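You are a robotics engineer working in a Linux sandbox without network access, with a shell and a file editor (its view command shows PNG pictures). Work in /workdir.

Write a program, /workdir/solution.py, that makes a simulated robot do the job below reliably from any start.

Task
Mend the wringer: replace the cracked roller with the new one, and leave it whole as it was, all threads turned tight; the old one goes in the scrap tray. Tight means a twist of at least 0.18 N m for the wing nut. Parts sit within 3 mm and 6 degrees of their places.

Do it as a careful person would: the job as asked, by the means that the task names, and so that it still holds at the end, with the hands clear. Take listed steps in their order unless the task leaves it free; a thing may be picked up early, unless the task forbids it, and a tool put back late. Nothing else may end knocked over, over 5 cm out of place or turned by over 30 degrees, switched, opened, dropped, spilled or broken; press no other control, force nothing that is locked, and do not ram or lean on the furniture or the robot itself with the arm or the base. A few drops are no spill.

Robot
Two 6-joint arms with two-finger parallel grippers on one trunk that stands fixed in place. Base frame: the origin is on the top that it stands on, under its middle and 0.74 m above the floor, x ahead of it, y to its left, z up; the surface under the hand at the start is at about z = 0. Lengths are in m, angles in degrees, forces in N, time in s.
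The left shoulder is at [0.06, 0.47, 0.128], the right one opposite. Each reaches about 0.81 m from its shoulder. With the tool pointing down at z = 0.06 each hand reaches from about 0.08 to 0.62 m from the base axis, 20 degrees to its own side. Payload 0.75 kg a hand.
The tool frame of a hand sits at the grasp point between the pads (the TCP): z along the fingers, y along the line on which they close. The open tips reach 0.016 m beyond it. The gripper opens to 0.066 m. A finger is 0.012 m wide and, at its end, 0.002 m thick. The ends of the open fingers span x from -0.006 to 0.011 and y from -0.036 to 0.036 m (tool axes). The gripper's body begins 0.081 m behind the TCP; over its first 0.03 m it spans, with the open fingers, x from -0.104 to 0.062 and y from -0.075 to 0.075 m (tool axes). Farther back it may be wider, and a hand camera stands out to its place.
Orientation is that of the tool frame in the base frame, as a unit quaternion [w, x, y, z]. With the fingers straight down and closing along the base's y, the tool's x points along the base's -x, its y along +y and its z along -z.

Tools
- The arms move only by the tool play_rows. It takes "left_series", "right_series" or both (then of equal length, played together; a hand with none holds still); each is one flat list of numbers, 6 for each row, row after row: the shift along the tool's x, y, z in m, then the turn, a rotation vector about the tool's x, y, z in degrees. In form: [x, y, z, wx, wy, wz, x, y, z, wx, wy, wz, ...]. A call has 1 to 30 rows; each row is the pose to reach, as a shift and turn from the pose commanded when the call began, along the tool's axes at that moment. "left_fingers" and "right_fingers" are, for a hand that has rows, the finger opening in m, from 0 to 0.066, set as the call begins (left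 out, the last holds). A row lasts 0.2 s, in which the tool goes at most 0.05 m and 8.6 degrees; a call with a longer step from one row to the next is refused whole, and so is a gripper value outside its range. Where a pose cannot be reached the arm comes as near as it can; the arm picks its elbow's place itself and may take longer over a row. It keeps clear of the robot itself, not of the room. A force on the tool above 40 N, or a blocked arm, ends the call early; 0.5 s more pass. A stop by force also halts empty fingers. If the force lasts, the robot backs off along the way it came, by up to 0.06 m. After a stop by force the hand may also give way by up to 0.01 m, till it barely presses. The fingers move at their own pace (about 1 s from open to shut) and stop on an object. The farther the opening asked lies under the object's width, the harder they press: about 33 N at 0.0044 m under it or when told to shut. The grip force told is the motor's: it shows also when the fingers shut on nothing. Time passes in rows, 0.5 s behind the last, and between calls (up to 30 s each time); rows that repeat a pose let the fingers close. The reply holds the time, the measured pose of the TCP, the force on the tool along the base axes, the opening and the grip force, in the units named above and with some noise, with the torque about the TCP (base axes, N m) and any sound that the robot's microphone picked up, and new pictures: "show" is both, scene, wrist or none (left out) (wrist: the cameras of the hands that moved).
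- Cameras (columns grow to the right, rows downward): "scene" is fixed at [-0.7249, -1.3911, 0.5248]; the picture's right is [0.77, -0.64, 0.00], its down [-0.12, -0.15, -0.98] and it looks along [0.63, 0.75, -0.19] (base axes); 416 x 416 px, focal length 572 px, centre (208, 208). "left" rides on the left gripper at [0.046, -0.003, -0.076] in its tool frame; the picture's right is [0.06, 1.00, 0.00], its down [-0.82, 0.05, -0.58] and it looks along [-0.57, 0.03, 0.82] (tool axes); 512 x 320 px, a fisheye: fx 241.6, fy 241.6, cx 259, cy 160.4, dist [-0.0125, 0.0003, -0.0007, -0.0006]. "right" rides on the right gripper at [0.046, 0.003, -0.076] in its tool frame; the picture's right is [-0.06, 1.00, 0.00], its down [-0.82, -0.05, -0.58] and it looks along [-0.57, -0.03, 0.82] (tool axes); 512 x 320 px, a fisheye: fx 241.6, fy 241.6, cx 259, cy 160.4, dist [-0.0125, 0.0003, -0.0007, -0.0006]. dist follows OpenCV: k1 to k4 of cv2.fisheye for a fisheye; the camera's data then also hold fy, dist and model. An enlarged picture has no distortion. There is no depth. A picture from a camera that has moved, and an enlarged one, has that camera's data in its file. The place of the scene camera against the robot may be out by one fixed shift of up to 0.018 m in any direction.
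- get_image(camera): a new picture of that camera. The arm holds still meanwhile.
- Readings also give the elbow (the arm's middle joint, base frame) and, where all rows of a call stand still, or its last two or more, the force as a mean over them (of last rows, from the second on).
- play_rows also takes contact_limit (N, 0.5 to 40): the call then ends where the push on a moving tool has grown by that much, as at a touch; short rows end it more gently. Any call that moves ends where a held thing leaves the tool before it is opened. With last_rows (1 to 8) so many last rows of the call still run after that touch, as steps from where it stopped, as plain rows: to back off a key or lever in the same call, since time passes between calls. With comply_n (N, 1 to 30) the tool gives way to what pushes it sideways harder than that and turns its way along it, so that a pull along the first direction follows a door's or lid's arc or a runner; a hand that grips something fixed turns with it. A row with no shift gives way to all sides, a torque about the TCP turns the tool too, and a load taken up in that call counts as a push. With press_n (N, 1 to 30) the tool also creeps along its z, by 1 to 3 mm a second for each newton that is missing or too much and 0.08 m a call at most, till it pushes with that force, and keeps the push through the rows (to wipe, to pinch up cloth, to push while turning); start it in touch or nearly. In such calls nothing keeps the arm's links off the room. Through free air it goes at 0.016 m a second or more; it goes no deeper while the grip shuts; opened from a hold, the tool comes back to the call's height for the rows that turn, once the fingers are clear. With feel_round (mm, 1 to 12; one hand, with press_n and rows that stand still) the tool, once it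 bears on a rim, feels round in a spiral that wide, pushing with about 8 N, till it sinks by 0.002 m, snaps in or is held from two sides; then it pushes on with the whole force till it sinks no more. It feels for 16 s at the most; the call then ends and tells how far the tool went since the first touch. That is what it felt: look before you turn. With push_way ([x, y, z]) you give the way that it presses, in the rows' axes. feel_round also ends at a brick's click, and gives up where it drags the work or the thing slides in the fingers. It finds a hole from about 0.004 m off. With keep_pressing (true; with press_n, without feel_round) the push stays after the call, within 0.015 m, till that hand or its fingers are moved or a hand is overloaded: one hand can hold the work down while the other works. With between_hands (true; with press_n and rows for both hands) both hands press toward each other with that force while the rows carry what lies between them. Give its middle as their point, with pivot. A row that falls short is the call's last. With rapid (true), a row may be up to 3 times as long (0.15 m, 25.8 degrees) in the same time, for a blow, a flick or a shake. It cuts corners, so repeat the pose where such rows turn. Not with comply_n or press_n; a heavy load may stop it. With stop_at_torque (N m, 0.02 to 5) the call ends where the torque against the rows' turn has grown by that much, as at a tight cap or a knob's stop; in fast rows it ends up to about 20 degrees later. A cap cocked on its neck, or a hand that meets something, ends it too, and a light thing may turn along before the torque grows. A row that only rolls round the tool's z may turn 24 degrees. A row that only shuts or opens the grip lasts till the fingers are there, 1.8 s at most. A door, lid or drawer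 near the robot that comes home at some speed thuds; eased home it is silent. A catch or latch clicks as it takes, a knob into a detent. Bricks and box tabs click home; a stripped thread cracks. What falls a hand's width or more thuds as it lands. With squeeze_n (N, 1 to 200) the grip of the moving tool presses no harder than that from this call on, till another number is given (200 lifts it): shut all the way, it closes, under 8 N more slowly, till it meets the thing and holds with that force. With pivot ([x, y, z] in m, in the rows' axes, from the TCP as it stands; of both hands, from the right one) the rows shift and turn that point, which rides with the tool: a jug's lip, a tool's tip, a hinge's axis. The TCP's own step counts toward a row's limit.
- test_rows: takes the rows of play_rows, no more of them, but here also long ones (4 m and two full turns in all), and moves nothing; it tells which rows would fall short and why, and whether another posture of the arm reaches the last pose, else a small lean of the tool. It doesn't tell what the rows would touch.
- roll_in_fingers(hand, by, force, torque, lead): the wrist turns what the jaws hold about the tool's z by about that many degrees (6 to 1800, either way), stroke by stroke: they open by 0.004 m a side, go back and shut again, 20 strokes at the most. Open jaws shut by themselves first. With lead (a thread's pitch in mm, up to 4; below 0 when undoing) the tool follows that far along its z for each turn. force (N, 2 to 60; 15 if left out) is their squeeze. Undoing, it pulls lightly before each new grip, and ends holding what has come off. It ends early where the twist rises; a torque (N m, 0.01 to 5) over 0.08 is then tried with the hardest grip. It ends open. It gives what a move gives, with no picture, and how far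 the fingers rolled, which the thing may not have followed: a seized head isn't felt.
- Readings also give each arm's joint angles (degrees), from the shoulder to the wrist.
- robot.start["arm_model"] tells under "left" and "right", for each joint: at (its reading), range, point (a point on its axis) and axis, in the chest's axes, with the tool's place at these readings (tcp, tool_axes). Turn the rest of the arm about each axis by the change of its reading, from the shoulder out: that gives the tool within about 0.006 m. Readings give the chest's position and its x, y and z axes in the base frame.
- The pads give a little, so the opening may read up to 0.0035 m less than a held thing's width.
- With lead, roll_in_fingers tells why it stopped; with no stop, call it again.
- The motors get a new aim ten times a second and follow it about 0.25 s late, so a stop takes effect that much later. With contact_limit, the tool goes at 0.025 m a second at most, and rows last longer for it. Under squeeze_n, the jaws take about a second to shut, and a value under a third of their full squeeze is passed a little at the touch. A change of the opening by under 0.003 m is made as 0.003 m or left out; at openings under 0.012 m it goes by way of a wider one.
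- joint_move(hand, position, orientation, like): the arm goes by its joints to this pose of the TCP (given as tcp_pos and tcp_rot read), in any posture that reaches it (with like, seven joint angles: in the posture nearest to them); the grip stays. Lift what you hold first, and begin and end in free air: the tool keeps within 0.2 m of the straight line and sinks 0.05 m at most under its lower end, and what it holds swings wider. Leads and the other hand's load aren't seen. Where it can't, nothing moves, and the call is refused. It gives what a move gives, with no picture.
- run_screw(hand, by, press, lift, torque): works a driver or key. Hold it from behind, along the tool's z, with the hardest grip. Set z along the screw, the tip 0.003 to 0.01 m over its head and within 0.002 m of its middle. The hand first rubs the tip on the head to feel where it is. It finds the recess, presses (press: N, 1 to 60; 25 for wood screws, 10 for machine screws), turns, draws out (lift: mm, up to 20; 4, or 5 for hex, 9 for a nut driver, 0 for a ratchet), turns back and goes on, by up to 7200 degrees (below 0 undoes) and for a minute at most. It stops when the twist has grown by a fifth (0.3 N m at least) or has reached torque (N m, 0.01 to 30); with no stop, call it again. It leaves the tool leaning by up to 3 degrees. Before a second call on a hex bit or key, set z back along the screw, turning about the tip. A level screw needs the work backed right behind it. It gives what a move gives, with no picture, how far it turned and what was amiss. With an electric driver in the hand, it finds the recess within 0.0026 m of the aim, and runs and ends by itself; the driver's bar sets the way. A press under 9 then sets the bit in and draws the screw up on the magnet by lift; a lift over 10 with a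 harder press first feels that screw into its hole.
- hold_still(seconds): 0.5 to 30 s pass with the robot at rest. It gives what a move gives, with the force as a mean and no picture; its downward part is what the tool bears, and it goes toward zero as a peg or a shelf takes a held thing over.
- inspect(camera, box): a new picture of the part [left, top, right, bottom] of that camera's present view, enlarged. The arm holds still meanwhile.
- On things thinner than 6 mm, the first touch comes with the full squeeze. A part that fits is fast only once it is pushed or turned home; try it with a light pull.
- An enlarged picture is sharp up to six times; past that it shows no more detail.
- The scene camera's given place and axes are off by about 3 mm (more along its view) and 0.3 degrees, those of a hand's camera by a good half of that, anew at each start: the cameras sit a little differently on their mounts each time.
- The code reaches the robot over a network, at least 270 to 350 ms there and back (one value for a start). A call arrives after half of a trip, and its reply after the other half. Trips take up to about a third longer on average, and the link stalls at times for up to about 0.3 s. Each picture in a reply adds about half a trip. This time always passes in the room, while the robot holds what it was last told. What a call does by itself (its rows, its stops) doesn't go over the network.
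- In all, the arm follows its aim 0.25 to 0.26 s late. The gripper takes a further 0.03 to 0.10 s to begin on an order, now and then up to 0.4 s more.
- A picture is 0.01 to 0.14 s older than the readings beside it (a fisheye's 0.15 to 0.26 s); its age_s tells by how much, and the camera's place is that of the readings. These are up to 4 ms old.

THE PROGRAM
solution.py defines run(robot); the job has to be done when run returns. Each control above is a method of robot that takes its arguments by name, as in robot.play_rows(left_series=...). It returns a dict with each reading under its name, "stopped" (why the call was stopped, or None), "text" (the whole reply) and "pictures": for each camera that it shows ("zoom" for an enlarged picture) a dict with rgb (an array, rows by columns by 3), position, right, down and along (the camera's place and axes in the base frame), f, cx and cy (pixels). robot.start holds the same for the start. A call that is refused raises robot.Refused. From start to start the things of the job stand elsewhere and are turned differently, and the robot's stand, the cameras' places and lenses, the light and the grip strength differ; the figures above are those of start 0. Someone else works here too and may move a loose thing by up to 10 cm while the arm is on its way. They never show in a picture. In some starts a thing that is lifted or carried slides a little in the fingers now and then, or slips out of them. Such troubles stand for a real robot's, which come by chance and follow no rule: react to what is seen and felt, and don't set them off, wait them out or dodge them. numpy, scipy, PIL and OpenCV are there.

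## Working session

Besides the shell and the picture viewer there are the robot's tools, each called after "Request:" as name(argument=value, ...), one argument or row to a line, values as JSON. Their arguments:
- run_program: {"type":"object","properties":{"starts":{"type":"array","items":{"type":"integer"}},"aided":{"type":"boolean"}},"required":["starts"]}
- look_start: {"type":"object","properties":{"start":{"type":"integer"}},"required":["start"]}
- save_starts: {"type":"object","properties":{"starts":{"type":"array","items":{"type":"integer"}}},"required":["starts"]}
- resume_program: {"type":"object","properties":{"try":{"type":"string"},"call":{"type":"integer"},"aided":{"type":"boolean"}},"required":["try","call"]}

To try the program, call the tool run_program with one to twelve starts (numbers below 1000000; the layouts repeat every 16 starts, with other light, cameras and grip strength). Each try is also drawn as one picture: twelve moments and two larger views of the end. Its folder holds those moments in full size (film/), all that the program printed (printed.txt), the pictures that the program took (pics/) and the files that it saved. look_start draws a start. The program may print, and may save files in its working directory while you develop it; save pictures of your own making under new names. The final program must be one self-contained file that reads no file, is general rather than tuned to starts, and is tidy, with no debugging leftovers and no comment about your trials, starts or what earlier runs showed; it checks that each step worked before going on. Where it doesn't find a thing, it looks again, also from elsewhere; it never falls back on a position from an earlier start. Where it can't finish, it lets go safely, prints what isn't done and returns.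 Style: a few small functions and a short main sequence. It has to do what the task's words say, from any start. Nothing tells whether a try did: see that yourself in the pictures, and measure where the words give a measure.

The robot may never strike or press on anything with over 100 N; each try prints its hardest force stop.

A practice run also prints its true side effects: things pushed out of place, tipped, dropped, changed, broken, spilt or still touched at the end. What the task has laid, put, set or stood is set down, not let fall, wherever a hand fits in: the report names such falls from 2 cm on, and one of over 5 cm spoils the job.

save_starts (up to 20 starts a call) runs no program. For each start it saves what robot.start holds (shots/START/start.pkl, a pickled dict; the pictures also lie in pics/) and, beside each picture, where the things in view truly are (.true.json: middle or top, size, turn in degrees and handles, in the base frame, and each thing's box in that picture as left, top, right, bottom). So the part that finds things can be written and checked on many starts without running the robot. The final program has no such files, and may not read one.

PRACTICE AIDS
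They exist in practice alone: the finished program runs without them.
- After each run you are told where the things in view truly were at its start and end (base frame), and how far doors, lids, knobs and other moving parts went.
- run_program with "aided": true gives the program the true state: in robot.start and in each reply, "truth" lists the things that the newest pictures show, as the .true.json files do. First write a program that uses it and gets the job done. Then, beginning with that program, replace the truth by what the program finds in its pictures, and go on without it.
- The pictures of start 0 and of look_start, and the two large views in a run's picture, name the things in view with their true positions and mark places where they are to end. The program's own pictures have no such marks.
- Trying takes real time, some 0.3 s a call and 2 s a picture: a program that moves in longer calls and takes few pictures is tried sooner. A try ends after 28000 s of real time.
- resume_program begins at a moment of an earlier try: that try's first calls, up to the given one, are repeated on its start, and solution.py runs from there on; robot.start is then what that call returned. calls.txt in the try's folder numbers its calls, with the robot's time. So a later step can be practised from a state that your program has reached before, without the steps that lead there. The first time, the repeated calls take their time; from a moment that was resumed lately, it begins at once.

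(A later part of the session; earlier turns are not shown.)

```bash
cd /workdir; cat dev/src/a_geometry.py dev/src/b_shapes.py dev/src/c_vision.py
```

```text
"""Mend the wringer: take it apart, scrap the cracked roller, fit the new one, build it up again.

Lengths are in mm and angles in degrees. The world frame is the wringer's: its origin lies on the
table under the wringer's middle, y runs along the rollers away from the handwheel, and z is up.
Things are found by fitting the outlines of their known shapes to the hand cameras' pictures; the
same fits on the wringer's frame calibrate the arms.
"""
from contextlib import suppress
from functools import lru_cache
from itertools import islice, product

import cv2
import numpy as np
from numpy.linalg import inv, norm
from scipy import ndimage
from scipy.linalg import block_diag
from scipy.spatial import ConvexHull
from scipy.spatial.transform import Rotation


class Trouble(Exception):
    """A step did not work."""


class Lost(Trouble):
    """A part is not where it was."""


# ---------------------------------------------------------------- poses

def rot(vector):
    return Rotation.from_rotvec(np.array(vector, float), degrees=True).as_matrix()


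def rotvec(R):
    return Rotation.from_matrix(R).as_rotvec(degrees=True)


def pose(position=(0, 0, 0), R=np.eye(3)):
    T = np.eye(4)
    T[:3, :3], T[:3, 3] = R, position
    return T


def from_axes(position, axes):
    """Pose from a position in metres and three rounded axes."""
    U, _, V = np.linalg.svd(np.transpose(axes))
    return pose(np.multiply(position, 1000), U @ V)


def twist(x):
    return pose(x[:3], rot(x[3:]))


def upright(position, yaw=0):
    return pose(position, rot([0, 0, yaw]))


def down(position, yaw=0, lean=0):
    """Tool pose with the fingers down; its camera looks toward yaw, and lean swings the tips that way."""
    return pose(position, rot([0, 0, yaw]) @ rot([0, 180 - lean, 0]))


def apply(T, points):
    return np.asarray(points) @ T[:3, :3].T + T[:3, 3]


def gap(A, B):
    """Shift and turn from B to A, in world axes."""
    return np.r_[A[:3, 3] - B[:3, 3], rotvec(A[:3, :3] @ B[:3, :3].T)]


def nudge(T, step):
    return pose(T[:3, 3] + step[:3], rot(step[3:]) @ T[:3, :3])


def raised(T, height):
    return pose([0, 0, height]) @ T


def backed(T, distance):
    return T @ pose([0, 0, -distance])


def heading(T):
    return np.degrees(np.arctan2(-T[0, 1], T[1, 1]))


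def wrap(angle, period=360):
    return (angle + period / 2) % period - period / 2


def unit(v):
    return v / np.maximum(norm(v, axis=-1, keepdims=True), 1e-9)


# ---------------------------------------------------------------- shapes

# Logarithms of red/green, blue/green and green.
COLOURS = dict(table=(-.13, .07, 5.1), wood=(.26, -.38, 5.0), brass=(.27, -.62, 4.7), red=(.81, -.11, 4.3),
               cream=(.04, -.13, 5.3), cracked=(.28, -.35, 4.6), finger=(.04, -.05, 3.8), label=(.15, -.5, 4.95),
               green=(-.27, -.19, 4.3), steel=(0, -.02, 4.9), brown=(.25, -.1, 3.9), paper=(.04, -.06, 5.3),
               any=(.04, -.05, 5.0))


class Solid:
    """A convex body of one colour."""

    def __init__(self, colour, points):
        self.colour, self.points = colour, np.array(points, float)
        hull = ConvexHull(self.points)
        self.faces, normals = hull.simplices, hull.equations[:, :3]
        self.planes = np.unique(hull.equations.round(6) + 0.0, axis=0)
        self.middle = self.points.mean(0)
        self.extent = np.abs(self.points - self.middle).max(0)
        self.edges = np.array([[*self.points[np.delete(face, k)], normals[i], normals[j]]
                               for i, face in enumerate(self.faces) for k, j in enumerate(hull.neighbors[i])
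                               if j > i and normals[i] @ normals[j] < .99999])

    def hit(self, origin, rays):
        """Distance along each ray to the body."""
        distance, m = np.full(len(rays), np.inf), self.middle - origin
        near = np.flatnonzero(m @ m - (rays @ m) ** 2 < self.extent @ self.extent)
        slope = rays[near] @ self.planes[:, :3].T + 1e-12
        t = -(self.planes[:, :3] @ origin + self.planes[:, 3]) / slope
        enter, leave = np.where(slope < 0, t, 0).max(1), np.where(slope > 0, t, np.inf).min(1)
        distance[near] = np.where((0 < enter) & (enter < leave), enter, np.inf)
        return distance


def box(colour, xs, ys, zs):
    return Solid(colour, [(x, y, z) for x in xs for y in ys for z in zs])


def prism(colour, axis, span, corners):
    return Solid(colour, [np.insert(np.array(c, float), axis, h) for h in span for c in corners])


def lathe(colour, axis, centre, profile):
    angle = np.radians(np.arange(0, 360, 12))
    ring = np.c_[np.cos(angle), np.sin(angle)]
    return Solid(colour, np.vstack([np.insert(centre + r * ring, axis, h, axis=1) for h, r in profile]))


STUD_Y, STUD_TOP, THREAD_START, BAR_TOP, PITCH = 160, 184.5, 180.7, 173, 1.25


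def frame_shape():
    solids = [Solid('green', [(a * (55 - c), b * (175.3 - c), z) for a in (1, -1) for b in (1, -1)
                              for c, z in ((0, 0), (0, 5.1), (1.5, 6.6))]),
              box('label', (-49.2, -32.7), (-45, 45), (6.6, 6.9)),
              lathe('cream', 1, (0, 55.3), [(-115, 21), (-113, 23.2), (113, 23.2), (115, 21)]),
              lathe('green', 1, (0, 55.3), [(-179, 43), (-181, 45), (-187.5, 45), (-189.5, 43)])]
    for s in (1, -1):
        cheek = (118 * s, 142 * s)
        for f in (1, -1):
            solids += [prism('green', 1, cheek, np.multiply([(12.5, 6.6), (46, 6.6), (26, 96.5), (12.5, 96.5)], (f, 1))),
                       prism('green', 1, cheek, np.multiply([(12.5, 96.5), (26, 96.5), (22, 127.5), (16.5, 127.5),
                                                             (12.5, 121.5)], (f, 1))),
                       prism('green', 1, (118 * s, 121 * s), np.multiply([(8.5, 96.5), (16.5, 96.5), (16.5, 127.5),
                                                                            (8.5, 119)], (f, 1))),
                       lathe('steel', 2, (40 * f, 95 * s), [(6.6, 7.5), (7.6, 7.5)])]
        solids += [prism('green', 0, (-20, 20), np.multiply([(142, 6.6), (156.6, 6.6), (156.6, 127.5), (144.5, 127.5),
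                                                             (142, 123.5)], (s, 1))),
                   box('green', (-12.5, 12.5), cheek, (6.6, 96.5)),
                   lathe('green', 2, (0, STUD_Y * s), [(6.6, 11.3), (127, 11.3), (157, 7.6)]),
                   lathe('steel', 2, (0, STUD_Y * s), [(157, 4), (STUD_TOP - 1.5, 4), (STUD_TOP, 2.7)])]
    return solids


def nut_shape():
    wing = [(7, 1.5), (16, 3), (23, 12), (21.5, 22), (15, 22), (7, 10)]
    return [lathe('brass', 2, (0, 0), [(0, 9), (10, 9)]), lathe('brass', 2, (0, 0), [(10, 4.3), (10.05, 4.3)]),
            *(prism('brass', 0, (-2.2, 2.2), np.multiply(wing, (s, 1))) for s in (1, -1))]


def bar_shape():
    return [box('wood', (-17, 17), (-180, 180), (-8, 8))]


def bearing_shape():
    return [box('brown', (-12, 12), (-10, 10), (0, 26)), lathe('steel', 2, (0, 0), [(26, 8.3), (50.5, 8.3)]),
            lathe('steel', 2, (0, 0), [(50.5, 9), (52, 9)])]


def roller_shape(colour):
    return [lathe(colour, 1, (0, 0), [(-115, 21), (-113, 23), (113, 23), (115, 21)]),
            lathe('steel', 1, (0, 0), [(-139.5, 5), (139.5, 5)])]


def tray_shape():
    return [box('red', (-55, 55), (-165, 165), (0, 4)),
            *(box('red', (52 * s, 55 * s), (-165, 165), (4, 30)) for s in (1, -1)),
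            *(box('red', (-55, 55), (162 * s, 165 * s), (4, 30)) for s in (1, -1))]


def cradle_shape():
    return [box('wood', (-30, 30), (-145, 145), (0, 8)),
            *(box('wood', (-20, 20), (122 * s, 134 * s), (8, 42)) for s in (1, -1))]


def leaflet_shape():
    return [prism('paper', 1, (-210, 210), [(-96.5, 0), (-95.5, 0), (56, 265)]), box('paper', (-95, 96.5), (-210, 210), (0, 1))]


def robot_shape():
    """The mast and the arms' feet, in the robot's base frame."""
    return [lathe('finger', 2, (0, 0), [(0, 50), (130, 48), (600, 20)]),
            *(lathe('finger', 2, (60, 470 * s), [(0, 105), (20, 105), (170, 60)]) for s in (1, -1))]


def finger_shape(opening):
    corners = np.array([(-1.9, 0, 16), (7.8, 0, 16), (-1.9, 2.9, 16), (7.8, 2.9, 16),
                        (-27.5, 7, -55), (22, 7, -55), (-27.5, 34, -55), (22, 34, -55)]) + (0, opening / 2, 0)
    return [Solid('finger', corners * (1, s, 1)) for s in (1, -1)]


def hand_shape(opening):
    return [*finger_shape(opening),
            *(box('finger', (-28, 22), (s * opening / 2, s * (opening / 2 + 36)), (-81, -55)) for s in (1, -1)),
            box('finger', (-32, 32), (-75, 75), (-108, -81)), box('finger', (30, 62), (-18, 18), (-105, -64)),
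            box('finger', (-104, -32), (-34, 34), (-160, -100)), box('finger', (-36, 36), (-36, 36), (-230, -108))]


def skin(solids, spacing):
    """Points over the surfaces of the solids."""
    points = []
    for solid in solids:
        for corners in solid.points[solid.faces]:
            n = int(norm(corners - np.roll(corners, 1, 0), axis=1).max() / spacing) + 1
            i, j = np.tril_indices(n + 1)
            points.append(np.c_[n - i, i - j, j] / n @ corners)
    points = np.vstack(points)
    return points[np.unique((points / spacing * 1.5).round(), axis=0, return_index=True)[1]]


@lru_cache
def hand_points(opening):
    return np.vstack([skin(finger_shape(opening), 7), skin(hand_shape(opening)[2:], 14)])


class Thing:
    """Solids at a pose T. Left alone, it lies on the table in one of its rests, turned by about one of its yaws,
    or on the wringer at one of its perches."""
    name, rests, perches = 'thing', [np.eye(4)], []

    def __init__(self, solids, T=np.eye(4), yaws=range(-90, 90, 5)):
        self.solids, self.T, self.yaws = solids, T, yaws

    def at(self, T):
        return Thing(self.solids, T)


def clear_of(points, things, margin):
    """Whether all the points keep the margin from the things."""
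    for thing in things:
        local = apply(inv(thing.T), points)
        low, high = local.min(0) - margin, local.max(0) + margin
        for solid in thing.solids:
            if ((low < solid.middle + solid.extent) & (solid.middle - solid.extent < high)).all():
                near = local[(np.abs(local - solid.middle) < solid.extent + margin).all(1)]
                if (near @ solid.planes[:, :3].T + solid.planes[:, 3] < margin).all(1).any():
                    return False
    return True


def cast(things, origin, rays):
    """Distance to the first solid on each ray, and its number (-1 for none)."""
    distances = np.array([solid.hit(apply(inv(thing.T), origin), rays @ thing.T[:3, :3])
                          for thing in things for solid in thing.solids])
    nearest = distances.min(0)
    return nearest, np.where(np.isfinite(nearest), distances.argmin(0), -1)


# ---------------------------------------------------------------- pictures

class View:
    """A picture and its camera; T is the camera's pose."""

    def __init__(self, picture, base=np.eye(4)):
        self.f = np.array([picture['f'], picture.get('fy', picture['f'])])
        self.centre = np.array([picture['cx'], picture['cy']]) - .5
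        self.lens = [*picture['dist'][::-1], 1] if picture.get('model') == 'fisheye' else None
        self.T = base @ from_axes(picture['position'], [picture[k] for k in ('right', 'down', 'along')])
        self.log = np.log(cv2.GaussianBlur(picture['rgb'].astype(np.float32), (0, 0), .7) + 12)
        self.own = []
        self.balance()

    def balance(self):
        """Takes the colour cast out, going by the table."""
        seen, cast = tint(self.log[::4, ::4]).reshape(-1, 3) - COLOURS['table'], np.zeros(3)
        for radius in (.25, .15, .1, .1):
            near = (norm((seen - cast)[:, :2], axis=1) < radius) & (seen[:, 2] > -.7) & (seen[:, 1] - seen[:, 0] > -.17)
            if near.mean() > .08:
                cast = np.median(seen[near], 0)
        self.log -= np.float32([cast[0], 0, cast[1]])

    def project(self, points):
        Q = apply(inv(self.T), points)
        if self.lens is None:
            return self.centre + self.f * Q[..., :2] / np.maximum(Q[..., 2:], .1)
        angle = np.arctan2(norm(Q[..., :2], axis=-1, keepdims=True), Q[..., 2:])
        return self.centre + self.f * unit(Q[..., :2]) * angle * np.polyval(self.lens, np.minimum(angle, 1.4) ** 2)

    def rays(self, pixels):
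        m = (pixels - self.centre) / self.f
        angle = radius = norm(m, axis=-1, keepdims=True)
        for _ in range(4):
            angle = np.arctan(radius) if self.lens is None else radius / np.polyval(self.lens, angle ** 2)
        return np.concatenate([unit(m) * np.sin(angle), np.cos(angle)], -1) @ self.T[:3, :3].T

    def shows(self, pixels):
        inside = ((pixels > 3) & (pixels < np.array(self.log.shape[1::-1]) - 4)).all(-1)
        return inside if self.lens is None else inside & (norm(pixels - self.centre, axis=-1) < 250)


def sample(image, pixels):
    """The image's values at any array of pixel positions."""
    flat = pixels.reshape(-1, 2).astype(np.float32)
    rows = np.pad(flat, ((0, 1000 - len(flat) % 1000), (0, 0))).reshape(-1, 1000, 2)
    values = cv2.remap(image, rows, None, cv2.INTER_LINEAR, borderMode=cv2.BORDER_REPLICATE)
    return values.reshape(-1, *image.shape[2:])[:len(flat)].reshape(pixels.shape[:-1] + image.shape[2:])


def tint(log):
    """Log RGB in the terms of COLOURS."""
    return log @ np.array([[1, 0, 0], [-1, -1, 1], [0, 1, 0]], np.float32)


def across(view, points, tangents):
    """Pixels of edge points, and the edges' normals in the picture."""
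    pixels = view.project(points)
    return pixels, unit(view.project(points + .1 * tangents) - pixels)[:, ::-1] * (-1, 1)


def outline(view, things, others):
    """Visible edge points of the things: points, pixels, normals and the colours on both sides."""
    eye, rows = view.T[:3, 3], []
    for number, (T, solid) in enumerate((thing.T, solid) for thing in things for solid in thing.solids):
        a, b, n1, n2 = (solid.edges @ T[:3, :3].T).transpose(1, 0, 2)
        a, b = a + T[:3, 3], b + T[:3, 3]
        front1, front2 = ((eye - a) * n1).sum(1) > 0, ((eye - a) * n2).sum(1) > 0
        drawn = (front1 != front2) | (front1 & ((n1 * n2).sum(1) < .85))
        length = norm(b - a, axis=1) / norm((a + b) / 2 - eye, axis=1) * view.f[0]
        count = np.minimum(length / 4 + np.arange(len(a)) * .618 % 1, 300).astype(int) * drawn
        edge = np.repeat(np.arange(len(a)), count)
        along = (np.arange(len(edge)) - (np.cumsum(count) - count)[edge] + .5) / count[edge]
        rows.append(np.c_[a[edge] + (b - a)[edge] * along[:, None], unit(b - a)[edge], np.full(len(edge), number)])
    rows = np.vstack(rows)
    rows = rows[view.shows(view.project(rows[:, :3]))]
    points, owner, scene = rows[:, :3], rows[:, 6], [*things, *others, *view.own]
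    pixels, normals = across(view, points, rows[:, 3:6])
    rays = np.vstack([unit(points - eye), view.rays(pixels - 2 * normals), view.rays(pixels + 2 * normals)])
    distance, solid = (x.reshape(3, -1) for x in cast(scene, eye, rays))
    keep = (distance[0] > norm(points - eye, axis=1) - .4) & (solid[1:] == owner).any(0)
    colours = np.array([s.colour for thing in scene for s in thing.solids] + ['table'])
    return points[keep], pixels[keep], normals[keep], colours[solid[1:, keep]]


def find_edges(view, pixels, normals, sides, window):
    """Along each normal, the offset of the best step between the expected colours, and its weight."""
    steps, weights = np.arange(-window - 2.5, window + 2.6, .5), np.array([1, 1, .25])
    line = pixels[:, None] + steps[:, None] * normals[:, None]
    log = sum(sample(view.log, line + k * normals[:, None, ::-1] * (1, -1)) for k in (-1, 0, 1)) / 3
    seen, alike = tint(log) * weights, (sides[0] == sides[1])[:, None]
    before, after = (np.array([COLOURS[c] for c in side]).reshape(-1, 1, 3) * weights for side in sides)
    change = seen[:, 7:-3] - seen[:, 3:-7]
    score = np.where(alike, np.abs(change[..., 2]), (change * unit(after - before)).sum(2))
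    for colour, expected, side in ((seen[:, :-10], before, sides[0]), (seen[:, 10:], after, sides[1])):
        score = score * np.exp(-np.minimum(norm(colour - expected, axis=2), .5) ** 2 / .15 * (side != 'any')[:, None])
    row, best = np.arange(len(pixels)), np.argmax(score * np.exp(-.5 * (steps[5:-5] / window) ** 2), 1)
    weight = np.clip(score[row, best] / .06, 0, 1) * (0 < best) * (best < 4 * window) * np.where(alike[:, 0], .5, 1)
    ramp = np.exp(log[row[:, None], best[:, None] + np.arange(1, 10)])
    rise = (np.diff(ramp, axis=1) * (ramp[:, -1:] - ramp[:, :1])).sum(2)
    rise = np.maximum(rise - .4 * rise.max(1, keepdims=True), 0) + 1e-9
    return steps[best + 5] + rise @ np.arange(-1.75, 2, .5) / rise.sum(1), weight


def solve(residual, x, weight, spread, scale):
    """One robust least-squares step with a prior of zero: the estimate, its information, the residuals."""
    J = np.array([residual(x + e) - residual(x - e) for e in np.eye(len(x)) * .01]).T / .02
    start, step, prior = residual(x), 0 * x, np.diag(np.array(spread, float) ** -2)
    for width in (3, 2, 1.5, 1, 1, 1):
        k = weight / (1 + ((start + J @ step) / scale / width) ** 2) ** 2 / scale ** 2 / 8
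        information = J.T @ (J * k[:, None]) + prior
        step = -np.linalg.solve(information, J.T @ (k * start) + prior @ x)
    return x + step, information, start + J @ step


class Fit:
    """Moves things together, by about `spread` in the axes of `frame`, till their edges match the picture.

    Edges are sought within `reach` pixels. motion: what to apply to the poses; T: the first thing's new pose;
    share: the part of the `count` edge points that matches.
    """

    def __init__(self, view, things, others, frame, spread, reach):
        x, self.motion = np.zeros(6), np.eye(4)
        for window in (w for w in (24, 18, 16, 12, 8, 6, 4, 2.5, 2) if w <= reach):
            points, pixels, normals, sides = outline(view, [t.at(self.motion @ t.T) for t in things], others)
            offset, weight = find_edges(view, pixels, normals, sides, window)
            local = apply(inv(self.motion @ frame), points)

            def residual(x):
                return ((view.project(apply(frame @ twist(x), local)) - pixels) * normals).sum(1) - offset

            x, self.information, miss = solve(residual, x, weight, spread, max(window / 4, .6))
            self.motion = frame @ twist(x) @ inv(frame)
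        borders = sides[0] != sides[1]
        self.count = borders.sum()
        self.share = ((np.abs(miss) < 1) & (weight > .3) & borders).sum() / max(self.count, 20)
        self.T = self.motion @ things[0].T


def finger_shift(view, tool, opening):
    """How far the camera sits off its place on the tool, going by the rims of the open fingers."""
    rim = np.array([[(15, 18.5, -20), (7.8, 2.9, 16)], [(-1.9, 0, 16), (-14.9, 3.6, -20)]]) + (0, opening / 2, 0)
    lines = [(a * (1, s, 1), (b - a) * (1, s, 1), s) for a, b in rim for s in (1, -1)]
    points = np.array([a + d * t for a, d, _ in lines for t in np.linspace(.08, .92, 24)])
    tangents = np.repeat([-s * unit(d) for _, d, s in lines], 24, 0) @ tool[:3, :3].T
    sides, x = np.repeat([['any'], ['finger']], len(points), 1), np.zeros(3)
    for window in (12, 8, 5, 3, 2):
        pixels, normals = across(view, apply(tool, points - x), tangents)
        offset, weight = find_edges(view, pixels, normals, sides, window)

        def residual(x):
            return ((view.project(apply(tool, points - x)) - pixels) * normals).sum(1) - offset

        x = solve(residual, x, weight, [6, 6, 6], max(window / 4, .5))[0]
    return x


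def likeness(view, known):
    """At every second pixel: how far the camera sees, and how like each colour it is, unless a known thing is why."""
    seen, scene = tint(view.log[::2, ::2]), [*known, *view.own]
    misfit = {name: (((seen - colour) * (1, 1, .15)) ** 2).sum(2) for name, colour in COLOURS.items() if name != 'any'}
    least = np.min(list(misfit.values()), 0)
    like = {name: np.exp((least - value) / .012) for name, value in misfit.items()}
    pixels = 2. * np.moveaxis(np.indices(least.shape)[::-1], 0, 2)
    depth, solid = (x.reshape(least.shape) for x in cast(scene, view.T[:3, 3], view.rays(pixels).reshape(-1, 3)))
    depth[~view.shows(pixels) | ((like['finger'] > .9) & (seen[..., 2] < 3.9))] = 0
    like['any'] = (1 - like['table']) * ~ndimage.binary_dilation(solid >= 0, iterations=2)
    names, new = np.array([s.colour for thing in scene for s in thing.solids] + [''])[solid], 1
    for name in set(names.flat) - {''}:
        new = new * (1 - like[name] * ndimage.binary_dilation(names == name, iterations=2))
    return np.float32(np.minimum(depth, 3000)), {name: np.float32(value * new) for name, value in like.items()}


def marks(thing):
    """Well spread points just under the thing's surface and on the table round it, and their colours.

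    The small parts shine, so any colour but the table's will do for them.
    """
    solids = [s for s in thing.solids if s.colour not in ('steel', 'label') and s.extent.min() > .5]
    points = [s.middle + (skin([s], max(norm(s.extent) / 12, 2)) - s.middle) * np.maximum(1 - 3 / s.extent, .4) for s in solids]
    colours = np.repeat([s.colour for s in solids], [len(p) for p in points])
    points, above = apply(thing.T, np.vstack(points)), np.array([0, 0, 500])
    first = cast([Thing(solids, thing.T)], above, unit(points - above))[1]
    shown, small = np.array([s.colour for s in solids])[first] == colours, np.ptp(points) < 100
    points, colours, distance, chosen = points[shown], np.where(small, 'any', colours[shown]), np.inf, [0]
    while len(chosen) < (20 if small else 60):
        distance = np.minimum(distance, norm(points - points[chosen[-1]], axis=1))
        chosen.append(distance.argmax())
    low, high = points.min(0) - 14, points.max(0) + 14
    ring = [(low + (high - low) * (i / 4, j / 4, 0)) * (1, 1, 0) for i, j in product(range(5), repeat=2) if {i, j} & {0, 4}]
    return np.vstack([points[chosen], ring]), [*colours[chosen], *['table'] * len(ring)]


class Evidence:
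    """What several views tell of the colours over a patch of the table, besides the known things."""
    CELL = 4

    def __init__(self, views, known, centre, reach):
        self.xs, self.ys = (np.arange(c - r, c + r, self.CELL) for c, r in zip(centre, reach))
        self.maps, self.levels = [(view, *likeness(view, known)) for view in views], {}

    def level(self, z, colour):
        """The evidence for a colour at a height; what no view shows counts a little."""
        if (z, colour) not in self.levels:
            points = np.stack(np.meshgrid(self.xs, self.ys, [z], indexing='ij'), -1)[:, :, 0]
            total, count = .03, .1
            for view, depth, like in self.maps:
                pixels = view.project(points)
                visible = view.shows(pixels) & (norm(points - view.T[:3, 3], axis=2) < sample(depth, pixels / 2) + 8)
                total, count = total + visible * sample(like[colour], pixels / 2), count + visible
            self.levels[z, colour] = np.float32(total / count)
        return self.levels[z, colour]

    def at(self, points, colour):
        """The evidence for a colour on the table under the points."""
        return sample(self.level(0, colour), (points[:, 1::-1] - (self.ys[0], self.xs[0])) / self.CELL)

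    def score(self, points, colours):
        """For each place on the grid, the mean evidence at the points shifted there."""
        total = 0
        for (x, y, z), colour in zip(points, colours):
            level = self.level(z // 8 * 8 + 4 if z < 48 else z // 16 * 16 + 8, colour)
            total = total + cv2.warpAffine(level, np.c_[np.eye(2), [-y / self.CELL, -x / self.CELL]], level.shape[::-1])
        return total / len(points)

    def best(self, thing, count):
        """The likeliest poses of a thing that lies in one of its rests, turned by one of its yaws."""
        found, chosen = [], []
        for rest in thing.rests:
            points, colours = marks(thing.at(rest))
            for yaw in thing.yaws:
                score = self.score(points @ rot([0, 0, yaw]).T, colours)
                i, j = np.unravel_index(score.argmax(), score.shape)
                found.append((score[i, j], upright((self.xs[i], self.ys[j], 0), yaw) @ rest))
        for score, T in sorted(found, key=lambda f: -f[0]):
            if len(chosen) < count and score > .35 and all(np.abs(gap(T, other)).max() > 15 for other in chosen):
                chosen.append(T)
        return chosen
```

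```bash
cd /workdir; cat dev/src/d_arm.py dev/src/e_bench.py
```

```text
# ---------------------------------------------------------------- arms

REACH = 597


class Chain:
    """Kinematics of one arm."""
    JOINTS = [0, 1, 3, 4, 5, 6]

    def __init__(self, start, name, base):
        model, chest = start['arm_model'][name], base @ from_axes(start['chest position'], start['chest axes'])
        self.zero, self.range, points, axes = (np.array(model[k])[self.JOINTS] for k in ('at', 'range', 'point', 'axis'))
        self.points, self.axes = apply(chest, 1000 * points), unit(axes @ chest[:3, :3].T)
        self.tool = chest @ from_axes(model['tcp'], model['tool_axes'])

    def forward(self, q):
        """Tool pose and Jacobian."""
        M, points, axes = np.eye(4), [], []
        for R, point, axis in zip(rot(self.axes * (q - self.zero)[:, None]), self.points, self.axes):
            points.append(apply(M, point))
            axes.append(M[:3, :3] @ axis)
            M = M @ pose(point - R @ point, R)
        T = M @ self.tool
        return T, np.c_[np.radians(np.cross(axes, T[:3, 3] - points)), axes].T

    def inverse(self, T, q):
        """Joint angles near q for the pose, whatever their ranges."""
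        weights = np.array([1, 1, 1, 4, 4, 4])
        for _ in range(40):
            reached, J = self.forward(q)
            miss, J = gap(T, reached), J * weights[:, None]
            if np.abs(miss).max() < .05:
                return q
            step = np.linalg.solve(J.T @ J + .3 * np.eye(6), J.T @ (miss * weights))
            q = q + step * min(1, 20 / np.abs(step).max())
        raise Trouble(f'{T[:3, 3].round()} is out of reach')


class Arm:
    """One arm with its camera.

    Two Kalman filters make it exact. One holds the errors of the readings: joint offsets, camera mount,
    place of the base, and a local rest. The other holds how far each joint sags and lags behind its command.
    """

    def __init__(self, robot, name, side):
        self.robot, self.name, self.side, self.reply, self.base = robot, name, side, robot.start, np.eye(4)
        self.chain, self.command = Chain(robot.start, name, self.base), self.read
        self.part, self.hold = None, None
        self.mount = inv(self.read) @ View(robot.start['pictures'][name], self.base).T
        self.errors = np.zeros(24)
        self.doubt = np.diag(np.r_[1, 1, 1, 3, 3, 3, 3, 3, 2, .3, .3, .3, 20, 20, 2, .3, .3, 3, .5, .5, .5, .2, .2, .2] ** 2)
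        self.give = np.array([(0, 0, lag, 0) for lag in (.27, .42, .48, .1, .1, .3)])
        self.give_doubt = np.array([np.diag([.4, .5, .35 * lag, .1]) ** 2 for lag in self.give[:, 2]])
        self.unloaded = self.give, self.give_doubt

    def rebase(self, base):
        self.command = base @ inv(self.base) @ self.command
        self.base, self.chain = base, Chain(self.robot.start, self.name, base)

    def adopt_base(self):
        """Moves the base to where the calibration has found it."""
        centre = pose((0, 0, 100))
        self.rebase(nudge(centre, self.errors[12:18]) @ inv(centre) @ self.base)
        self.errors[12:18] = 0

    def value(self, key):
        return np.array(self.reply[f'{self.name}_{key}'])

    @property
    def read(self):
        return self.base @ pose(1000 * self.value('tcp_pos'), Rotation.from_quat(np.roll(self.value('tcp_rot'), -1)).as_matrix())

    @property
    def q(self):
        return self.value('joint angles')[Chain.JOINTS]

    @property
    def opening(self):
        return 1000 * self.value('grip_width')

    @property
    def tool(self):
        return self.corrected(self.read, self.q)

    def effects(self, T, q, camera=False):
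        """How each error moves the tool, or the tool as its camera judges it."""
        R, base = T[:3, :3] * camera, np.eye(6)
        base[:3, 3:] = np.radians(np.cross(np.eye(3), T[:3, 3] - (0, 0, 100))).T
        return np.hstack([self.chain.forward(q)[1], block_diag(R, R), base, np.eye(6)])

    def corrected(self, read, q):
        return nudge(read, self.effects(read, q) @ self.errors)

    def learn(self, effects, measured, noise):
        gain = self.doubt @ effects.T @ inv(effects @ self.doubt @ effects.T + noise)
        self.errors = self.errors + gain @ measured
        self.doubt = self.doubt - gain @ effects @ self.doubt

    def aim(self, T, q):
        """The reading and joint angles at which the tool truly is at T."""
        read = T
        for _ in range(2):
            read = nudge(read, gap(T, self.corrected(read, q)))
            q = self.chain.inverse(read, q)
        return nudge(read, gap(T, self.corrected(read, q))), q

    def bearing(self, T):
        """The direction from the shoulder to the wrist, which is also the middle of the hand's range of headings."""
        x, y, _ = apply(T, (0, 0, -200)) - self.chain.points[1]
        return np.degrees(np.arctan2(y, x))

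    def wrist(self, T):
        """The heading of T, unwrapped."""
        return self.bearing(T) + wrap(heading(T) - self.bearing(T))

    def stretch(self, T):
        return norm(apply(T, (0, 0, -200)) - self.chain.points[1])

    def reaches(self, T):
        """Whether the pose is within reach with some reserve."""
        if not 200 < self.stretch(T) < REACH or abs(self.bearing(T)) > 120:
            return False
        q, start = self.chain.zero.copy(), self.chain.tool
        q[0] += (self.bearing(T) - self.bearing(start)) * self.chain.axes[0, 2]
        q[5] += (wrap(heading(T) - self.bearing(T)) - wrap(heading(start) - self.bearing(start))) * self.side
        try:
            q = self.aim(T, q)[1]
        except Trouble:
            return False
        return (np.abs(q - self.chain.range.mean(1)) < np.ptp(self.chain.range, axis=1) / 2 - (3, 3, 3, 3, 3, 12)).all()

    def line(self, A, B, step):
        yaw, shift = np.array([0, 0, self.wrist(B) - self.wrist(A)]), B[:3, 3] - A[:3, 3]
        tilt = rotvec(rot(-yaw) @ B[:3, :3] @ A[:3, :3].T)
        count = int(max(norm(shift) / step, norm(tilt + yaw) / 7.5)) + 1
        return [pose(A[:3, 3] + shift * t, rot(yaw * t) @ rot(tilt * t) @ A[:3, :3]) for t in np.arange(1, count + 1) / count]

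    def play(self, commands, opening=None, **options):
        """Sends the commanded poses as rows; tells whether they ran to their end."""
        poses = [self.command]
        for T in commands:
            step, last = gap(T, poses[-1]), poses[-1]
            local = step[3:] @ last[:3, :3]
            rolls = norm(step[:3]) < 1e-6 and norm(local[:2]) < 1e-6
            count = int(max(norm(step[:3]) / 48, norm(local) / (23 if rolls else 8.4))) + 1
            poses += [nudge(last, step * k / count) for k in range(1, count + 1)]
        if opening is not None:
            options[self.name + '_fingers'] = opening / 1000
        for i in range(1, len(poses), 30):
            steps = [inv(self.command) @ T for T in poses[i:i + 30]]
            rows = [float(v) for T in steps for v in (*T[:3, 3] / 1000, *rotvec(T[:3, :3]))]
            self.reply = self.robot.play_rows(**{self.name + '_series': rows}, **options)
            self.command = self.command @ steps[-1]
            if self.reply['stopped']:
                print('   STOP', self.reply['stopped'])  # DEV
                self.command = self.lead(self.read, self.q)
                break
        stopped = self.reply['stopped']
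        if self.part:
            self.part.T = self.tool @ self.hold
            self.feel()
        return not stopped

    def trail(self, q, way=0):
        """What each joint's sag and lag go by: its lever, and the way it moves."""
        lever = self.chain.forward(q)[1][2] / -10
        return np.c_[np.ones(6), lever, -way * np.ones(6), -way * np.abs(lever)]

    def lead(self, read, q, way=0):
        """The command that brings the joints, moving that way, to a reading; or with no way, rests them there."""
        return nudge(read, -self.chain.forward(q)[1] @ (self.give * self.trail(q, way)).sum(1))

    def feel(self):
        """Makes sure that the part is still between the fingers."""
        part = self.part
        if self.opening < part.width - 4:
            self.reply = self.robot.hold_still(seconds=1)
            if self.opening < 2:
                self.load(None)
                raise Lost(f'the {part.name} has slipped out of the fingers')

    def load(self, part):
        """Notes what the hand now holds."""
        self.part, self.hold = part, part and inv(self.tool) @ part.T
        if part:
            self.unloaded = self.give.copy(), self.give_doubt.copy()
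            self.give_doubt += np.diag([0, 2, 0, .5]) ** 2 * part.mass ** 2
        else:
            self.give, self.give_doubt = self.unloaded

    def move(self, *goals, step=40, free=True, **options):
        """Straight moves of the true tool. Free ones, which touch nothing, teach sag and lag."""
        start, first = self.tool, self.q
        q = turned = self.aim(start, first)[1]
        way, commands = np.zeros(6), []
        for A, B in zip((start, *goals), goals):
            for T in self.line(A, B, step):
                read, q = self.aim(T, q)
                moved = np.abs(q - turned) > .03
                way, turned = np.where(moved, np.sign(q - turned), way), np.where(moved, q, turned)
                commands.append(self.lead(read, q, way))
            commands += commands[-1:] * 2
        if not self.play(commands + [self.lead(read, q)], **options):
            raise Trouble(f'the {self.name} hand was stopped on its way')
        distance = norm(gap(goals[-1], start)[:3])
        self.errors[18:] *= np.exp(-distance / 150)
        self.doubt[18:, 18:] += np.diag([.25] * 3 + [.0225] * 3) * min(1, distance / 100 + .05)
        self.give_doubt += np.diag([np.abs(q - first)[1:3].max() * .006 + .02, 0, .01, 0]) ** 2
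        J = self.chain.forward(q)[1]
        misses = np.linalg.solve(J.T @ J + np.eye(6) * .01, J.T @ gap(self.read, read))
        for j in np.flatnonzero(way * free):
            h, doubt = self.trail(q, way)[j], self.give_doubt[j]
            doubt[0, 0] += max(0, misses[j] ** 2 - 9 * h @ doubt @ h - .25)
            gain = doubt @ h / (h @ doubt @ h + .005)
            self.give[j] += gain * misses[j]
            doubt -= np.outer(gain, h @ doubt)

    def settle(self, T, tolerance=.5, tries=3):
        """Comes down to T till it is there; the joints' friction then acts the same way each time."""
        for _ in range(tries):
            if np.abs(gap(self.tool, T)).max() > tolerance:
                self.move(raised(T, 5), T)

    def grip(self, opening):
        self.play([self.command], opening)

    def look(self, zoom=None):
        if zoom is None:
            picture = self.robot.get_image(camera=self.name)['pictures'][self.name]
        else:
            picture = self.robot.inspect(camera=self.name, box=zoom)['pictures']['zoom']
        view = View(picture, self.base)
        view.read = view.T @ inv(self.mount)
        return self.place(view)

    def place(self, view):
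        """Puts the view's camera and the fingers where the calibration has them."""
        view.tool = self.corrected(view.read, self.q)
        view.T = view.tool @ twist(self.errors[6:12]) @ self.mount
        view.own = [Thing(finger_shape(self.opening), view.tool)]
        return view

    def calibrate_mount(self, views):
        shift = np.median([finger_shift(view, view.T @ inv(self.mount), self.opening) for view in views], 0)
        print('   mount', self.name, np.array([finger_shift(view, view.T @ inv(self.mount), self.opening) for view in views]).round(1).tolist())  # DEV
        self.learn(np.eye(24)[6:9], shift - self.errors[6:9], np.diag([.1, .1, .3]))

    def calibrate(self, view, known, others):
        """Corrects the arm by where the view shows the known things; tells whether it found them."""
        effects = self.effects(view.read, self.q, camera=True)
        spread = 2 * np.sqrt(np.diag(effects @ self.doubt @ effects.T)) + [1, 1, 1, .3, .3, .3]
        fits = []
        for reach in (6, 12, 16, 24) if spread[:3].max() > 10 else (6, 12):
            if not fits or fits[0].share < .7 or spread[:3].max() > 5:
                fits.append(Fit(view, known, others, pose(view.tool[:3, 3]), spread, reach))
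        fit = max(fits, key=lambda fit: fit.share)
        print('   cal', self.name, len(fits), gap(inv(fit.motion) @ view.tool, view.tool), '%.2f %d' % (fit.share, fit.count))  # DEV
        if fit.share < .55 or fit.count < 60:
            return False
        noise = inv(fit.information) + np.diag([.04] * 3 + [.005] * 3)
        self.learn(effects, gap(inv(fit.motion) @ view.tool, view.tool), noise)
        self.place(view)
        return True
# ---------------------------------------------------------------- the bench

OPEN = 66


def on_wringer(T):
    return T[2, 3] > 90


class Part(Thing):
    """A part of the wringer.

    depth: how far it sits in its seat; chamfer: how far outward the seat's mouth lies;
    point: where the fingers take it; width: what they then read.
    sides, leans and shifts vary the grip; rolls and turns leave the part looking the same.
    """
    sides, leans, shifts, rolls, turns = (90, -90), (0,), (0,), (0,), (0,)
    chamfer, mass, long = 0, .05, False

    def __init__(self, name, solids, seat):
        super().__init__(solids, pose(seat))
        self.name, self.seat, self.points, self.opening = name, self.T, skin(solids, 8), min(OPEN, self.width + 28)
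        self.rests, self.perches = [pose([0, 0, -self.points[:, 2].min()])], [self.seat]

    @property
    def fitted(self):
        return on_wringer(self.T)

    def grips(self):
        """Tool poses in the part's frame."""
        return [upright((0, shift, self.point[1]), side) @ down((self.point[0], 0, 0), 0, lean)
                for side, lean, shift in product(self.sides, self.leans, self.shifts)]

    def alike(self, T):
        """The poses that come to the same as T."""
        return [T @ pose(R=rot([0, 0, turn]) @ rot([0, roll, 0])) for roll in self.rolls for turn in self.turns]

    def lift(self, T):
        """How far to raise it from T to have it clear."""
        return 14 + self.depth * on_wringer(T)


class Nut(Part):
    depth, point, width, sides, turns = STUD_TOP - BAR_TOP, (1, 19.3), 16.5, (90,), (0, 180)

    def __init__(self, name, y):
        super().__init__(name, nut_shape(), (0, y, BAR_TOP))
        self.perches = [upright((0, y, THREAD_START), yaw) for yaw in range(0, 180, 20)]


class Bar(Part):
    depth, point, width, leans, mass, long = STUD_TOP - BAR_TOP + 16, (2.5, 12), 33.3, (0, 10, -10, 20, -20), .15, True


class Bearing(Part):
    depth, chamfer, point, width, leans = 23.5, .6, (2.5, 47), 16.5, (0, 10, -10)


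class Roller(Part):
    depth, point, width, mass, long = 30.5, (1, 3), 44, .45, True
    sides, leans, shifts = (90,), (0, 10, -10, 20, -20), (0, 12, -12, 24, -24)
    rolls, turns = (0, 10, -10, 20, -20, 30, -30), (0, 180)


class Bench:
    """The arms, and what is known of the things on the table."""

    def __init__(self, robot):
        self.arms = [Arm(robot, 'left', 1), Arm(robot, 'right', -1)]
        self.body, self.frame, self.tray = Thing(robot_shape()), Thing(frame_shape()), Thing(tray_shape())
        self.nuts = [Nut(f'{arm.name} wing nut', STUD_Y * arm.side) for arm in self.arms]
        self.bearings = [Bearing(f'{arm.name} bearing', bearing_shape(), (0, 131.5 * arm.side, 104)) for arm in self.arms]
        self.bar = Bar('pressure bar', bar_shape(), (0, 0, BAR_TOP - 8))
        self.old = Roller('cracked roller', roller_shape('cracked'), (0, 0, 102))
        self.new = Roller('new roller', roller_shape('cream'), (0, 0, 102))
        self.things = [self.body, self.frame, *self.nuts, *self.bearings, self.bar, self.old]
        self.tray.name, self.bare, self.reserved = 'scrap tray', None, {self.new: self.new}

    def other(self, arm):
        return self.arms[arm is self.arms[0]]

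    def others(self, *left_out):
        return [thing for thing in self.things if thing not in left_out]

    def around(self, arm, *left_out):
        """What an arm sees and has to avoid."""
        return [*self.others(*left_out), Thing(hand_shape(self.other(arm).opening), self.other(arm).tool)]

    def look(self, arm):
        """A picture, which also calibrates the arm where it shows the wringer."""
        view = arm.look()
        arm.calibrate(view, [self.frame], self.around(arm, self.frame))
        if arm.part:
            arm.part.T = arm.tool @ arm.hold
        return view

    def refit(self, arm, view, thing, spread, guesses=(np.zeros(6),), frame=None):
        """Moves the thing to where the view shows it, starting from guessed motions; tells whether it is there."""
        frame, around, best = thing.T if frame is None else frame, self.around(arm, thing), None
        for guess in guesses:
            fit = Fit(view, [thing.at(frame @ twist(guess) @ inv(frame) @ thing.T)], around, frame, spread, 12)
            if best is None or fit.share > best.share + .05:
                best = fit
            if best.share > .72:
                break
        print('   fit', thing.name, gap(best.T, thing.T), '%.2f %d' % (best.share, best.count))  # DEV
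        DEV.fit(self, arm, view, thing, best)  # DEV
        if best.share > .45:
            thing.T = best.T
        return best.share > .45

    def search(self, thing, views, guesses=(), centre=(50, 0), reach=(340, 640)):
        """Moves the thing to where the views show it, at a guess or on a patch of the table; tells whether it is there."""
        others, best = self.others(thing), 0
        for T in (*guesses, *Evidence(views, others, centre, reach).best(thing, 8)):
            fits = [Fit(view, [thing.at(T)], others, pose(T[:3, 3]), [12, 12, 3, 1, 1, 8], 12) for view in views]
            scores = [fit.count * (fit.share - .45) for fit in fits]
            print('     try', T[:3, 3], round(heading(T)), [(int(f.count), round(float(f.share), 2)) for f in fits])  # DEV
            if sum(scores) > best:
                best, thing.T = sum(scores), fits[np.argmax(scores)].T
        print('   search', thing.name, best, thing.T[:3, 3], heading(thing.T))  # DEV
        return best > 0
```

```bash
cd /workdir; cat dev/src/f_moves.py
```

```text
# ---------------------------------------------------------------- planning

OVERVIEWS = [(300, 170), (210, 110), (260, 380)]
APPROACH = 45


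def overview(arm, number):
    x, y = OVERVIEWS[number]
    return arm.base @ down((x, y * arm.side, 300), 0, -12)


def ways(arm, start, goal, clear):
    """Corner poses of ways from start to goal: straight across or round by the front, low and short ones first."""
    found, heights = [], range(0, 301, 15)
    columns = [[T for T in (raised(end, max(0, z - end[2, 3])) for z in heights) if clear(T)] for end in (start, goal)]
    for z in sorted({T[2, 3] for column in columns for T in column}) if all(columns) else ():
        A, B = (min(column, key=lambda T: abs(T[2, 3] - z)) for column in columns)
        between, top = arm.line(A, B, 10), max(A[2, 3], B[2, 3])
        found.append((A[2, 3] + B[2, 3], [A, B]))
        for turned, y in product((.5, 0, 1), (0, 150, 300)):
            corner = pose((-120, y * arm.side, top), between[int(turned * (len(between) - 1))][:3, :3])
            found.append((2 * top + 100 + (norm(gap(corner, A)[:3]) + norm(gap(corner, B)[:3])) / 10, [A, corner, B]))
    return [way for _, way in sorted(found, key=lambda f: f[0])]


def travel(bench, arm, goal, **options):
    """Moves the hand, and what it holds, along a clear way."""
    start, around, points = arm.tool, bench.around(arm, arm.part), hand_points(round(arm.opening) if arm.part else OPEN)
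    if (np.abs(gap(goal, start))[[0, 1, 3, 4, 5]] < (8, 8, 3, 3, 5)).all():
        return arm.move(goal, step=15, **options)
    if arm.part:
        points = np.vstack([points, apply(arm.hold, arm.part.points)])

    def clear(T):
        swept = apply(T, points)
        return 170 < arm.stretch(T) < REACH + 1 and swept[:, 2].min() > 12 and clear_of(swept, around, margin)

    for margin in (14, 9, 5, 1):
        for way in ways(arm, start, goal, clear):
            if all(clear(T) for A, B in zip(way, way[1:]) for T in arm.line(A, B, 15)):
                print('   travel', arm.name, margin, [T[:3, 3].round().tolist() for T in way])  # DEV
                stops = [B for A, B in zip([start, *way], [*way, goal]) if norm(gap(A, B)) > .01]
                return arm.move(*stops, step=20 if arm.part else 35, **options)
    raise Trouble(f'the {arm.name} hand has no clear way')


def retire(bench, arm):
    if np.abs(gap(arm.tool, overview(arm, 2))).max() > 25:
        travel(bench, arm, overview(arm, 2))


def effort(arm, part, T, grip):
    """How awkward the grip is with the part at T: a tilted hand, a twisted wrist, a stretched arm."""
    tool = T @ grip
    return (np.degrees(np.arccos(min(1, -tool[2, 2]))) / 10 + abs(arm.wrist(tool) - arm.bearing(tool)) / 400 * on_wringer(T)
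            + max(0, arm.stretch(raised(tool, part.lift(T))) - 560) / 8)


def easiest(bench, arm, part, poses, grip, margin):
    """Of some poses of the part, the easiest one at which the open hand has room for this grip, or None."""
    for T in sorted(poses, key=lambda T: round(effort(arm, part, T, grip), 2)):
        tool = T @ grip
        if all(arm.stretch(P) < REACH for P in (raised(tool, part.lift(T)), backed(tool, APPROACH))):
            hand = apply(tool, np.vstack([hand_points(part.opening), hand_points(part.width)]))
            table = min(0, apply(T, part.points)[:, 2].min())
            if (hand[:, 2].min() > table + min(margin, 1.5) and clear_of(hand, bench.others(part), margin)
                    and arm.reaches(tool) and arm.reaches(raised(tool, part.lift(T)))):
                return T


def plan(bench, part, goals):
    """The easiest arm and grip to bring the part to one of the goals. A round part is turned to suit."""
    def cost(arm, grip):
        ends = sum(min(effort(arm, part, T, grip) for T in poses) for poses in (part.alike(part.T), goals))
        return ends + abs(grip[1, 3]) / 8 + arm.stretch(part.T @ grip) / 300

    options = sorted(product(bench.arms, part.grips()), key=lambda option: cost(*option))
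    for margin, (arm, grip) in product((10, 6, 3, 0), options):
        start = easiest(bench, arm, part, part.alike(part.T), grip, margin)
        if start is not None and easiest(bench, arm, part, goals, grip, margin) is not None:
            part.T = start
            return arm, grip
    raise Trouble(f'no hand can move the {part.name}')


def parking(bench, part):
    """Poses of the part on bare table, clear of all else, the handiest first."""
    def free(T):
        points = apply(T, part.points)
        return (norm(gap(T, bench.body.T)[:2]) > 175 and bench.bare.at(points, 'table').min() > .35
                and any(200 + margin < arm.stretch(down(T[:3, 3])) < REACH - 20 for arm in arms)
                and clear_of(points, bench.others(part), margin) and clear_of(points, reserved, margin + 12))

    arms = [arm for arm in bench.arms if arm.side * part.seat[1, 3] >= 0]
    reserved = [thing for owner, thing in bench.reserved.items() if owner is not part]
    spots = [upright((x, y, 0), yaw) @ part.rests[0] for x in range(-220, 200, 20) for y in range(-500, 500, 20)
             for yaw in ((0, 30, -30, 90, -90) if part.long else (0, 180))]
    spots.sort(key=lambda T: norm([T[0, 3] + 110, T[1, 3] - 1.7 * part.seat[1, 3], wrap(heading(T), 180)]))
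    for margin in (38, 28, 18):
        found = list(islice(filter(free, spots), 50))
        if len(found) > 2:
            return found
    raise Trouble(f'there is no room for the {part.name}')


# ---------------------------------------------------------------- looking

SPINS = [(0, 0, 0, 0, 0, spin) for spin in (0, 22, -22)]
TILTS, SLIDES = (0, 9, -9, 18, -18), (0, 6)


def survey(bench):
    """Views of the whole table."""
    views = []
    for arm, number in product(bench.arms, range(len(OVERVIEWS))):
        travel(bench, arm, overview(arm, number), opening=OPEN)
        views.append(bench.look(arm))
    return views


def glance(bench, T):
    """Two crossed views from over a place."""
    arm = min(bench.arms, key=lambda arm: arm.stretch(down(T[:3, 3])))
    retire(bench, bench.other(arm))
    views, around = [], bench.around(arm)
    for turn in (-45, 45):
        for back, z in product(np.linspace(0, .5, 6), (200, 250, 290)):
            x, y, _ = T[:3, 3] + back * (overview(arm, 0)[:3, 3] - T[:3, 3])
            post = down((x, y, z), arm.bearing(down(T[:3, 3])) + turn)
            if arm.reaches(post) and clear_of(apply(post, hand_points(OPEN)), around, 40):
                travel(bench, arm, post, opening=OPEN)
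                views.append(bench.look(arm))
                break
    return views


def find_again(bench, thing):
    """Looks for a thing that may have been moved or have fallen: close by, and then all over the table."""
    def close_by():
        return bench.search(thing, glance(bench, thing.T), (thing.T, *thing.perches), thing.T[:2, 3], (280, 280))

    if not (close_by() or bench.search(thing, survey(bench)) and close_by()):
        raise Trouble(f'the {thing.name} is nowhere to be seen')


def measure(bench, arm):
    """Finds how the part sits in the fingers; tells whether it saw that."""
    part, view = arm.part, bench.look(arm)
    if part.long:
        guesses = [(x, 0, z, 0, tilt, 0) for z in SLIDES for tilt in TILTS for x in (0, 10, -10)]
        seen = bench.refit(arm, view, part, [3, .7, 2, .7, 4, .5], guesses, view.tool)
    else:
        guesses = [(0, 0, z, 0, tilt, spin) for z in SLIDES for tilt in TILTS for spin in (0, 15, -15)]
        seen = bench.refit(arm, view, part, [3, .7, 2, .7, 4, 6], guesses, view.tool)
        bench.refit(arm, arm.look(zoom=[176, 50, 336, 210]), part, [1.5, .5, 1, .5, 2, 8], frame=view.tool)
    arm.hold = inv(arm.tool) @ part.T
    return seen


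def watch(bench, arm):
    """Has the other hand look at the end of a long part over the wringer; tells whether it saw it."""
    helper, part = bench.other(arm), arm.part
    post = down((-15, 215 * helper.side, part.seat[2, 3] + 100 if part is bench.bar else 235), 0, 6)
    if np.abs(gap(helper.tool, post)).max() > 15:
        travel(bench, helper, post)
    guesses = [(0, y, z, 0, 0, 0) for z in (0, 8, -8) for y in (0, 8, -8)]
    seen = bench.refit(helper, bench.look(helper), part, [2, 4, 1.5, 1.5, .2, .7], guesses, pose(part.T[:3, 3]))
    arm.hold = inv(arm.tool) @ part.T
    return seen


# ---------------------------------------------------------------- handling

def shut_on(arm, part, T):
    """Goes in to the tool pose T and shuts the fingers on the part."""
    arm.move(backed(T, 6), step=10)
    arm.move(T, step=4)
    arm.settle(T, .8, 2)
    error = gap(arm.tool, T)  # DEV
    arm.grip(0)
    print('   shut', part.name, error, arm.opening, arm.value('contact_force'))  # DEV
    if abs(arm.opening - part.width) > 3.5:
        back_off(arm, part.opening)
        raise Lost(f'the fingers did not get the {part.name}')
    arm.load(part)
    arm.hold[1, 3] = 0


def lift(bench, arm):
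    start, height = arm.tool, arm.part.lift(arm.part.T)
    arm.move(raised(start, height / 2), step=5, free=False)
    arm.move(raised(start, height), step=5)
    measure(bench, arm)


def fetch(bench, part, goals):
    """Picks the part up so that it can go to one of the goals."""
    for _ in range(3):
        arm, grip = plan(bench, part, goals)
        print('  plan', part.name, arm.name, 'shift %.0f lean %.0f' % (grip[1, 3], np.degrees(np.arcsin(grip[1, 2]))), rotvec(part.T[:3, :3]).round())  # DEV
        retire(bench, bench.other(arm))
        travel(bench, arm, backed(part.T @ grip, APPROACH), opening=part.opening)
        expected, view = part.T, bench.look(arm)
        if not part.fitted and not bench.refit(arm, view, part, [4, 4, 2, 1.5 * part.long + .2, .2, 6], SPINS):
            raise Lost(f'the {part.name} is not where it was')
        if np.abs(gap(part.T, expected)).max() < 7:
            shut_on(arm, part, part.T @ grip)
            lift(bench, arm)
            return arm
    raise Lost(f'the {part.name} keeps moving')


def lower(arm, T, start):
    """Lowers the hand from a height over the tool pose T till it bears on something."""
    for height in (*np.linspace(start, 0, int(start / 8) + 2)[1:], -3, -5, -7, -9, -11, -14):
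        arm.move(raised(T, height), step=3, free=False)
        print('   lower %.1f' % height, gap(arm.tool, raised(T, height))[:3], arm.value('contact_force'))  # DEV
        if gap(arm.tool, T)[2] - height > (5.5 if height >= 0 else 4) + 6 * arm.part.mass:
            return


def set_down(bench, arm, goals):
    """Brings the held part to rest at one of the goals."""
    part = arm.part
    choices = (easiest(bench, arm, part, goals, inv(arm.hold), margin) for margin in (10, 6, 3, -2))
    goal = next((T for T in choices if T is not None), None)
    if goal is None:
        raise Trouble(f'the {arm.name} hand has nowhere to put the {part.name}')
    fitting = on_wringer(goal)
    entrance = part.depth + part.seat[2, 3] - goal[2, 3] if fitting else 0
    aim = pose([0, np.sign(goal[1, 3]) * part.chamfer * fitting, 0]) @ goal
    travel(bench, arm, raised(aim, entrance + 14) @ inv(arm.hold))
    for look in (measure, watch, watch) if fitting and part.long else (measure, measure) if fitting else (measure,):
        if not look(bench, arm) and fitting:
            raise Trouble(f'the {part.name} cannot be made out in the hand')
        arm.settle(raised(aim, entrance + 7) @ inv(arm.hold), .6 if fitting else 2)
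    lower(arm, aim @ inv(arm.hold), entrance + 7)
    print('  set down', part.name, gap(part.T, goal))  # DEV
    if fitting and part.long:
        watch(bench, arm)
    if not (np.abs(gap(part.T, goal)) < ((3, 3.5, 3, 3, 3, 6) if fitting else 10)).all():
        print('  off by', gap(part.T, goal))  # DEV
        arm.move(raised(aim, entrance + 14) @ inv(arm.hold), step=5, free=False)
        raise Trouble(f'the {part.name} did not go home')


def back_off(arm, opening):
    arm.grip(opening)
    arm.move(backed(arm.tool, APPROACH), step=10)


def release(bench, arm):
    """Lets go of the part and makes sure that it stays."""
    part = arm.part
    arm.load(None)
    arm.play([arm.lead(arm.read, arm.q)])
    back_off(arm, part.opening)
    view = bench.look(arm)
    if not bench.refit(arm, view, part, [1, 2, 1, .3, .3, 2] if part.fitted else [4, 4, 1, .3, .3, 8]) and not part.fitted:
        raise Lost(f'the {part.name} did not stay where it was put')


def bring(bench, part, goals, finish=release):
    """Takes the part to one of the goals. Where three tries have failed, it is put down and taken anew."""
    for attempt in range(1, 16):
        try:
            again = attempt % 4 == 0
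            places = parking(bench, part) if again else goals
            arm = next((arm for arm in bench.arms if arm.part is part), None) or fetch(bench, part, places)
            set_down(bench, arm, places)
            if not again:
                return finish(bench, arm)
            release(bench, arm)
        except Lost as trouble:
            print(trouble)
            DEV.trouble(bench, trouble)  # DEV
            find_again(bench, part)
            if not part.fitted and any(norm(gap(part.T, goal)[:3]) < 35 for goal in goals):
                return
        except Trouble as trouble:
            print(trouble)
            DEV.trouble(bench, trouble)  # DEV
    raise Trouble(f'the {part.name} could not be moved')
```

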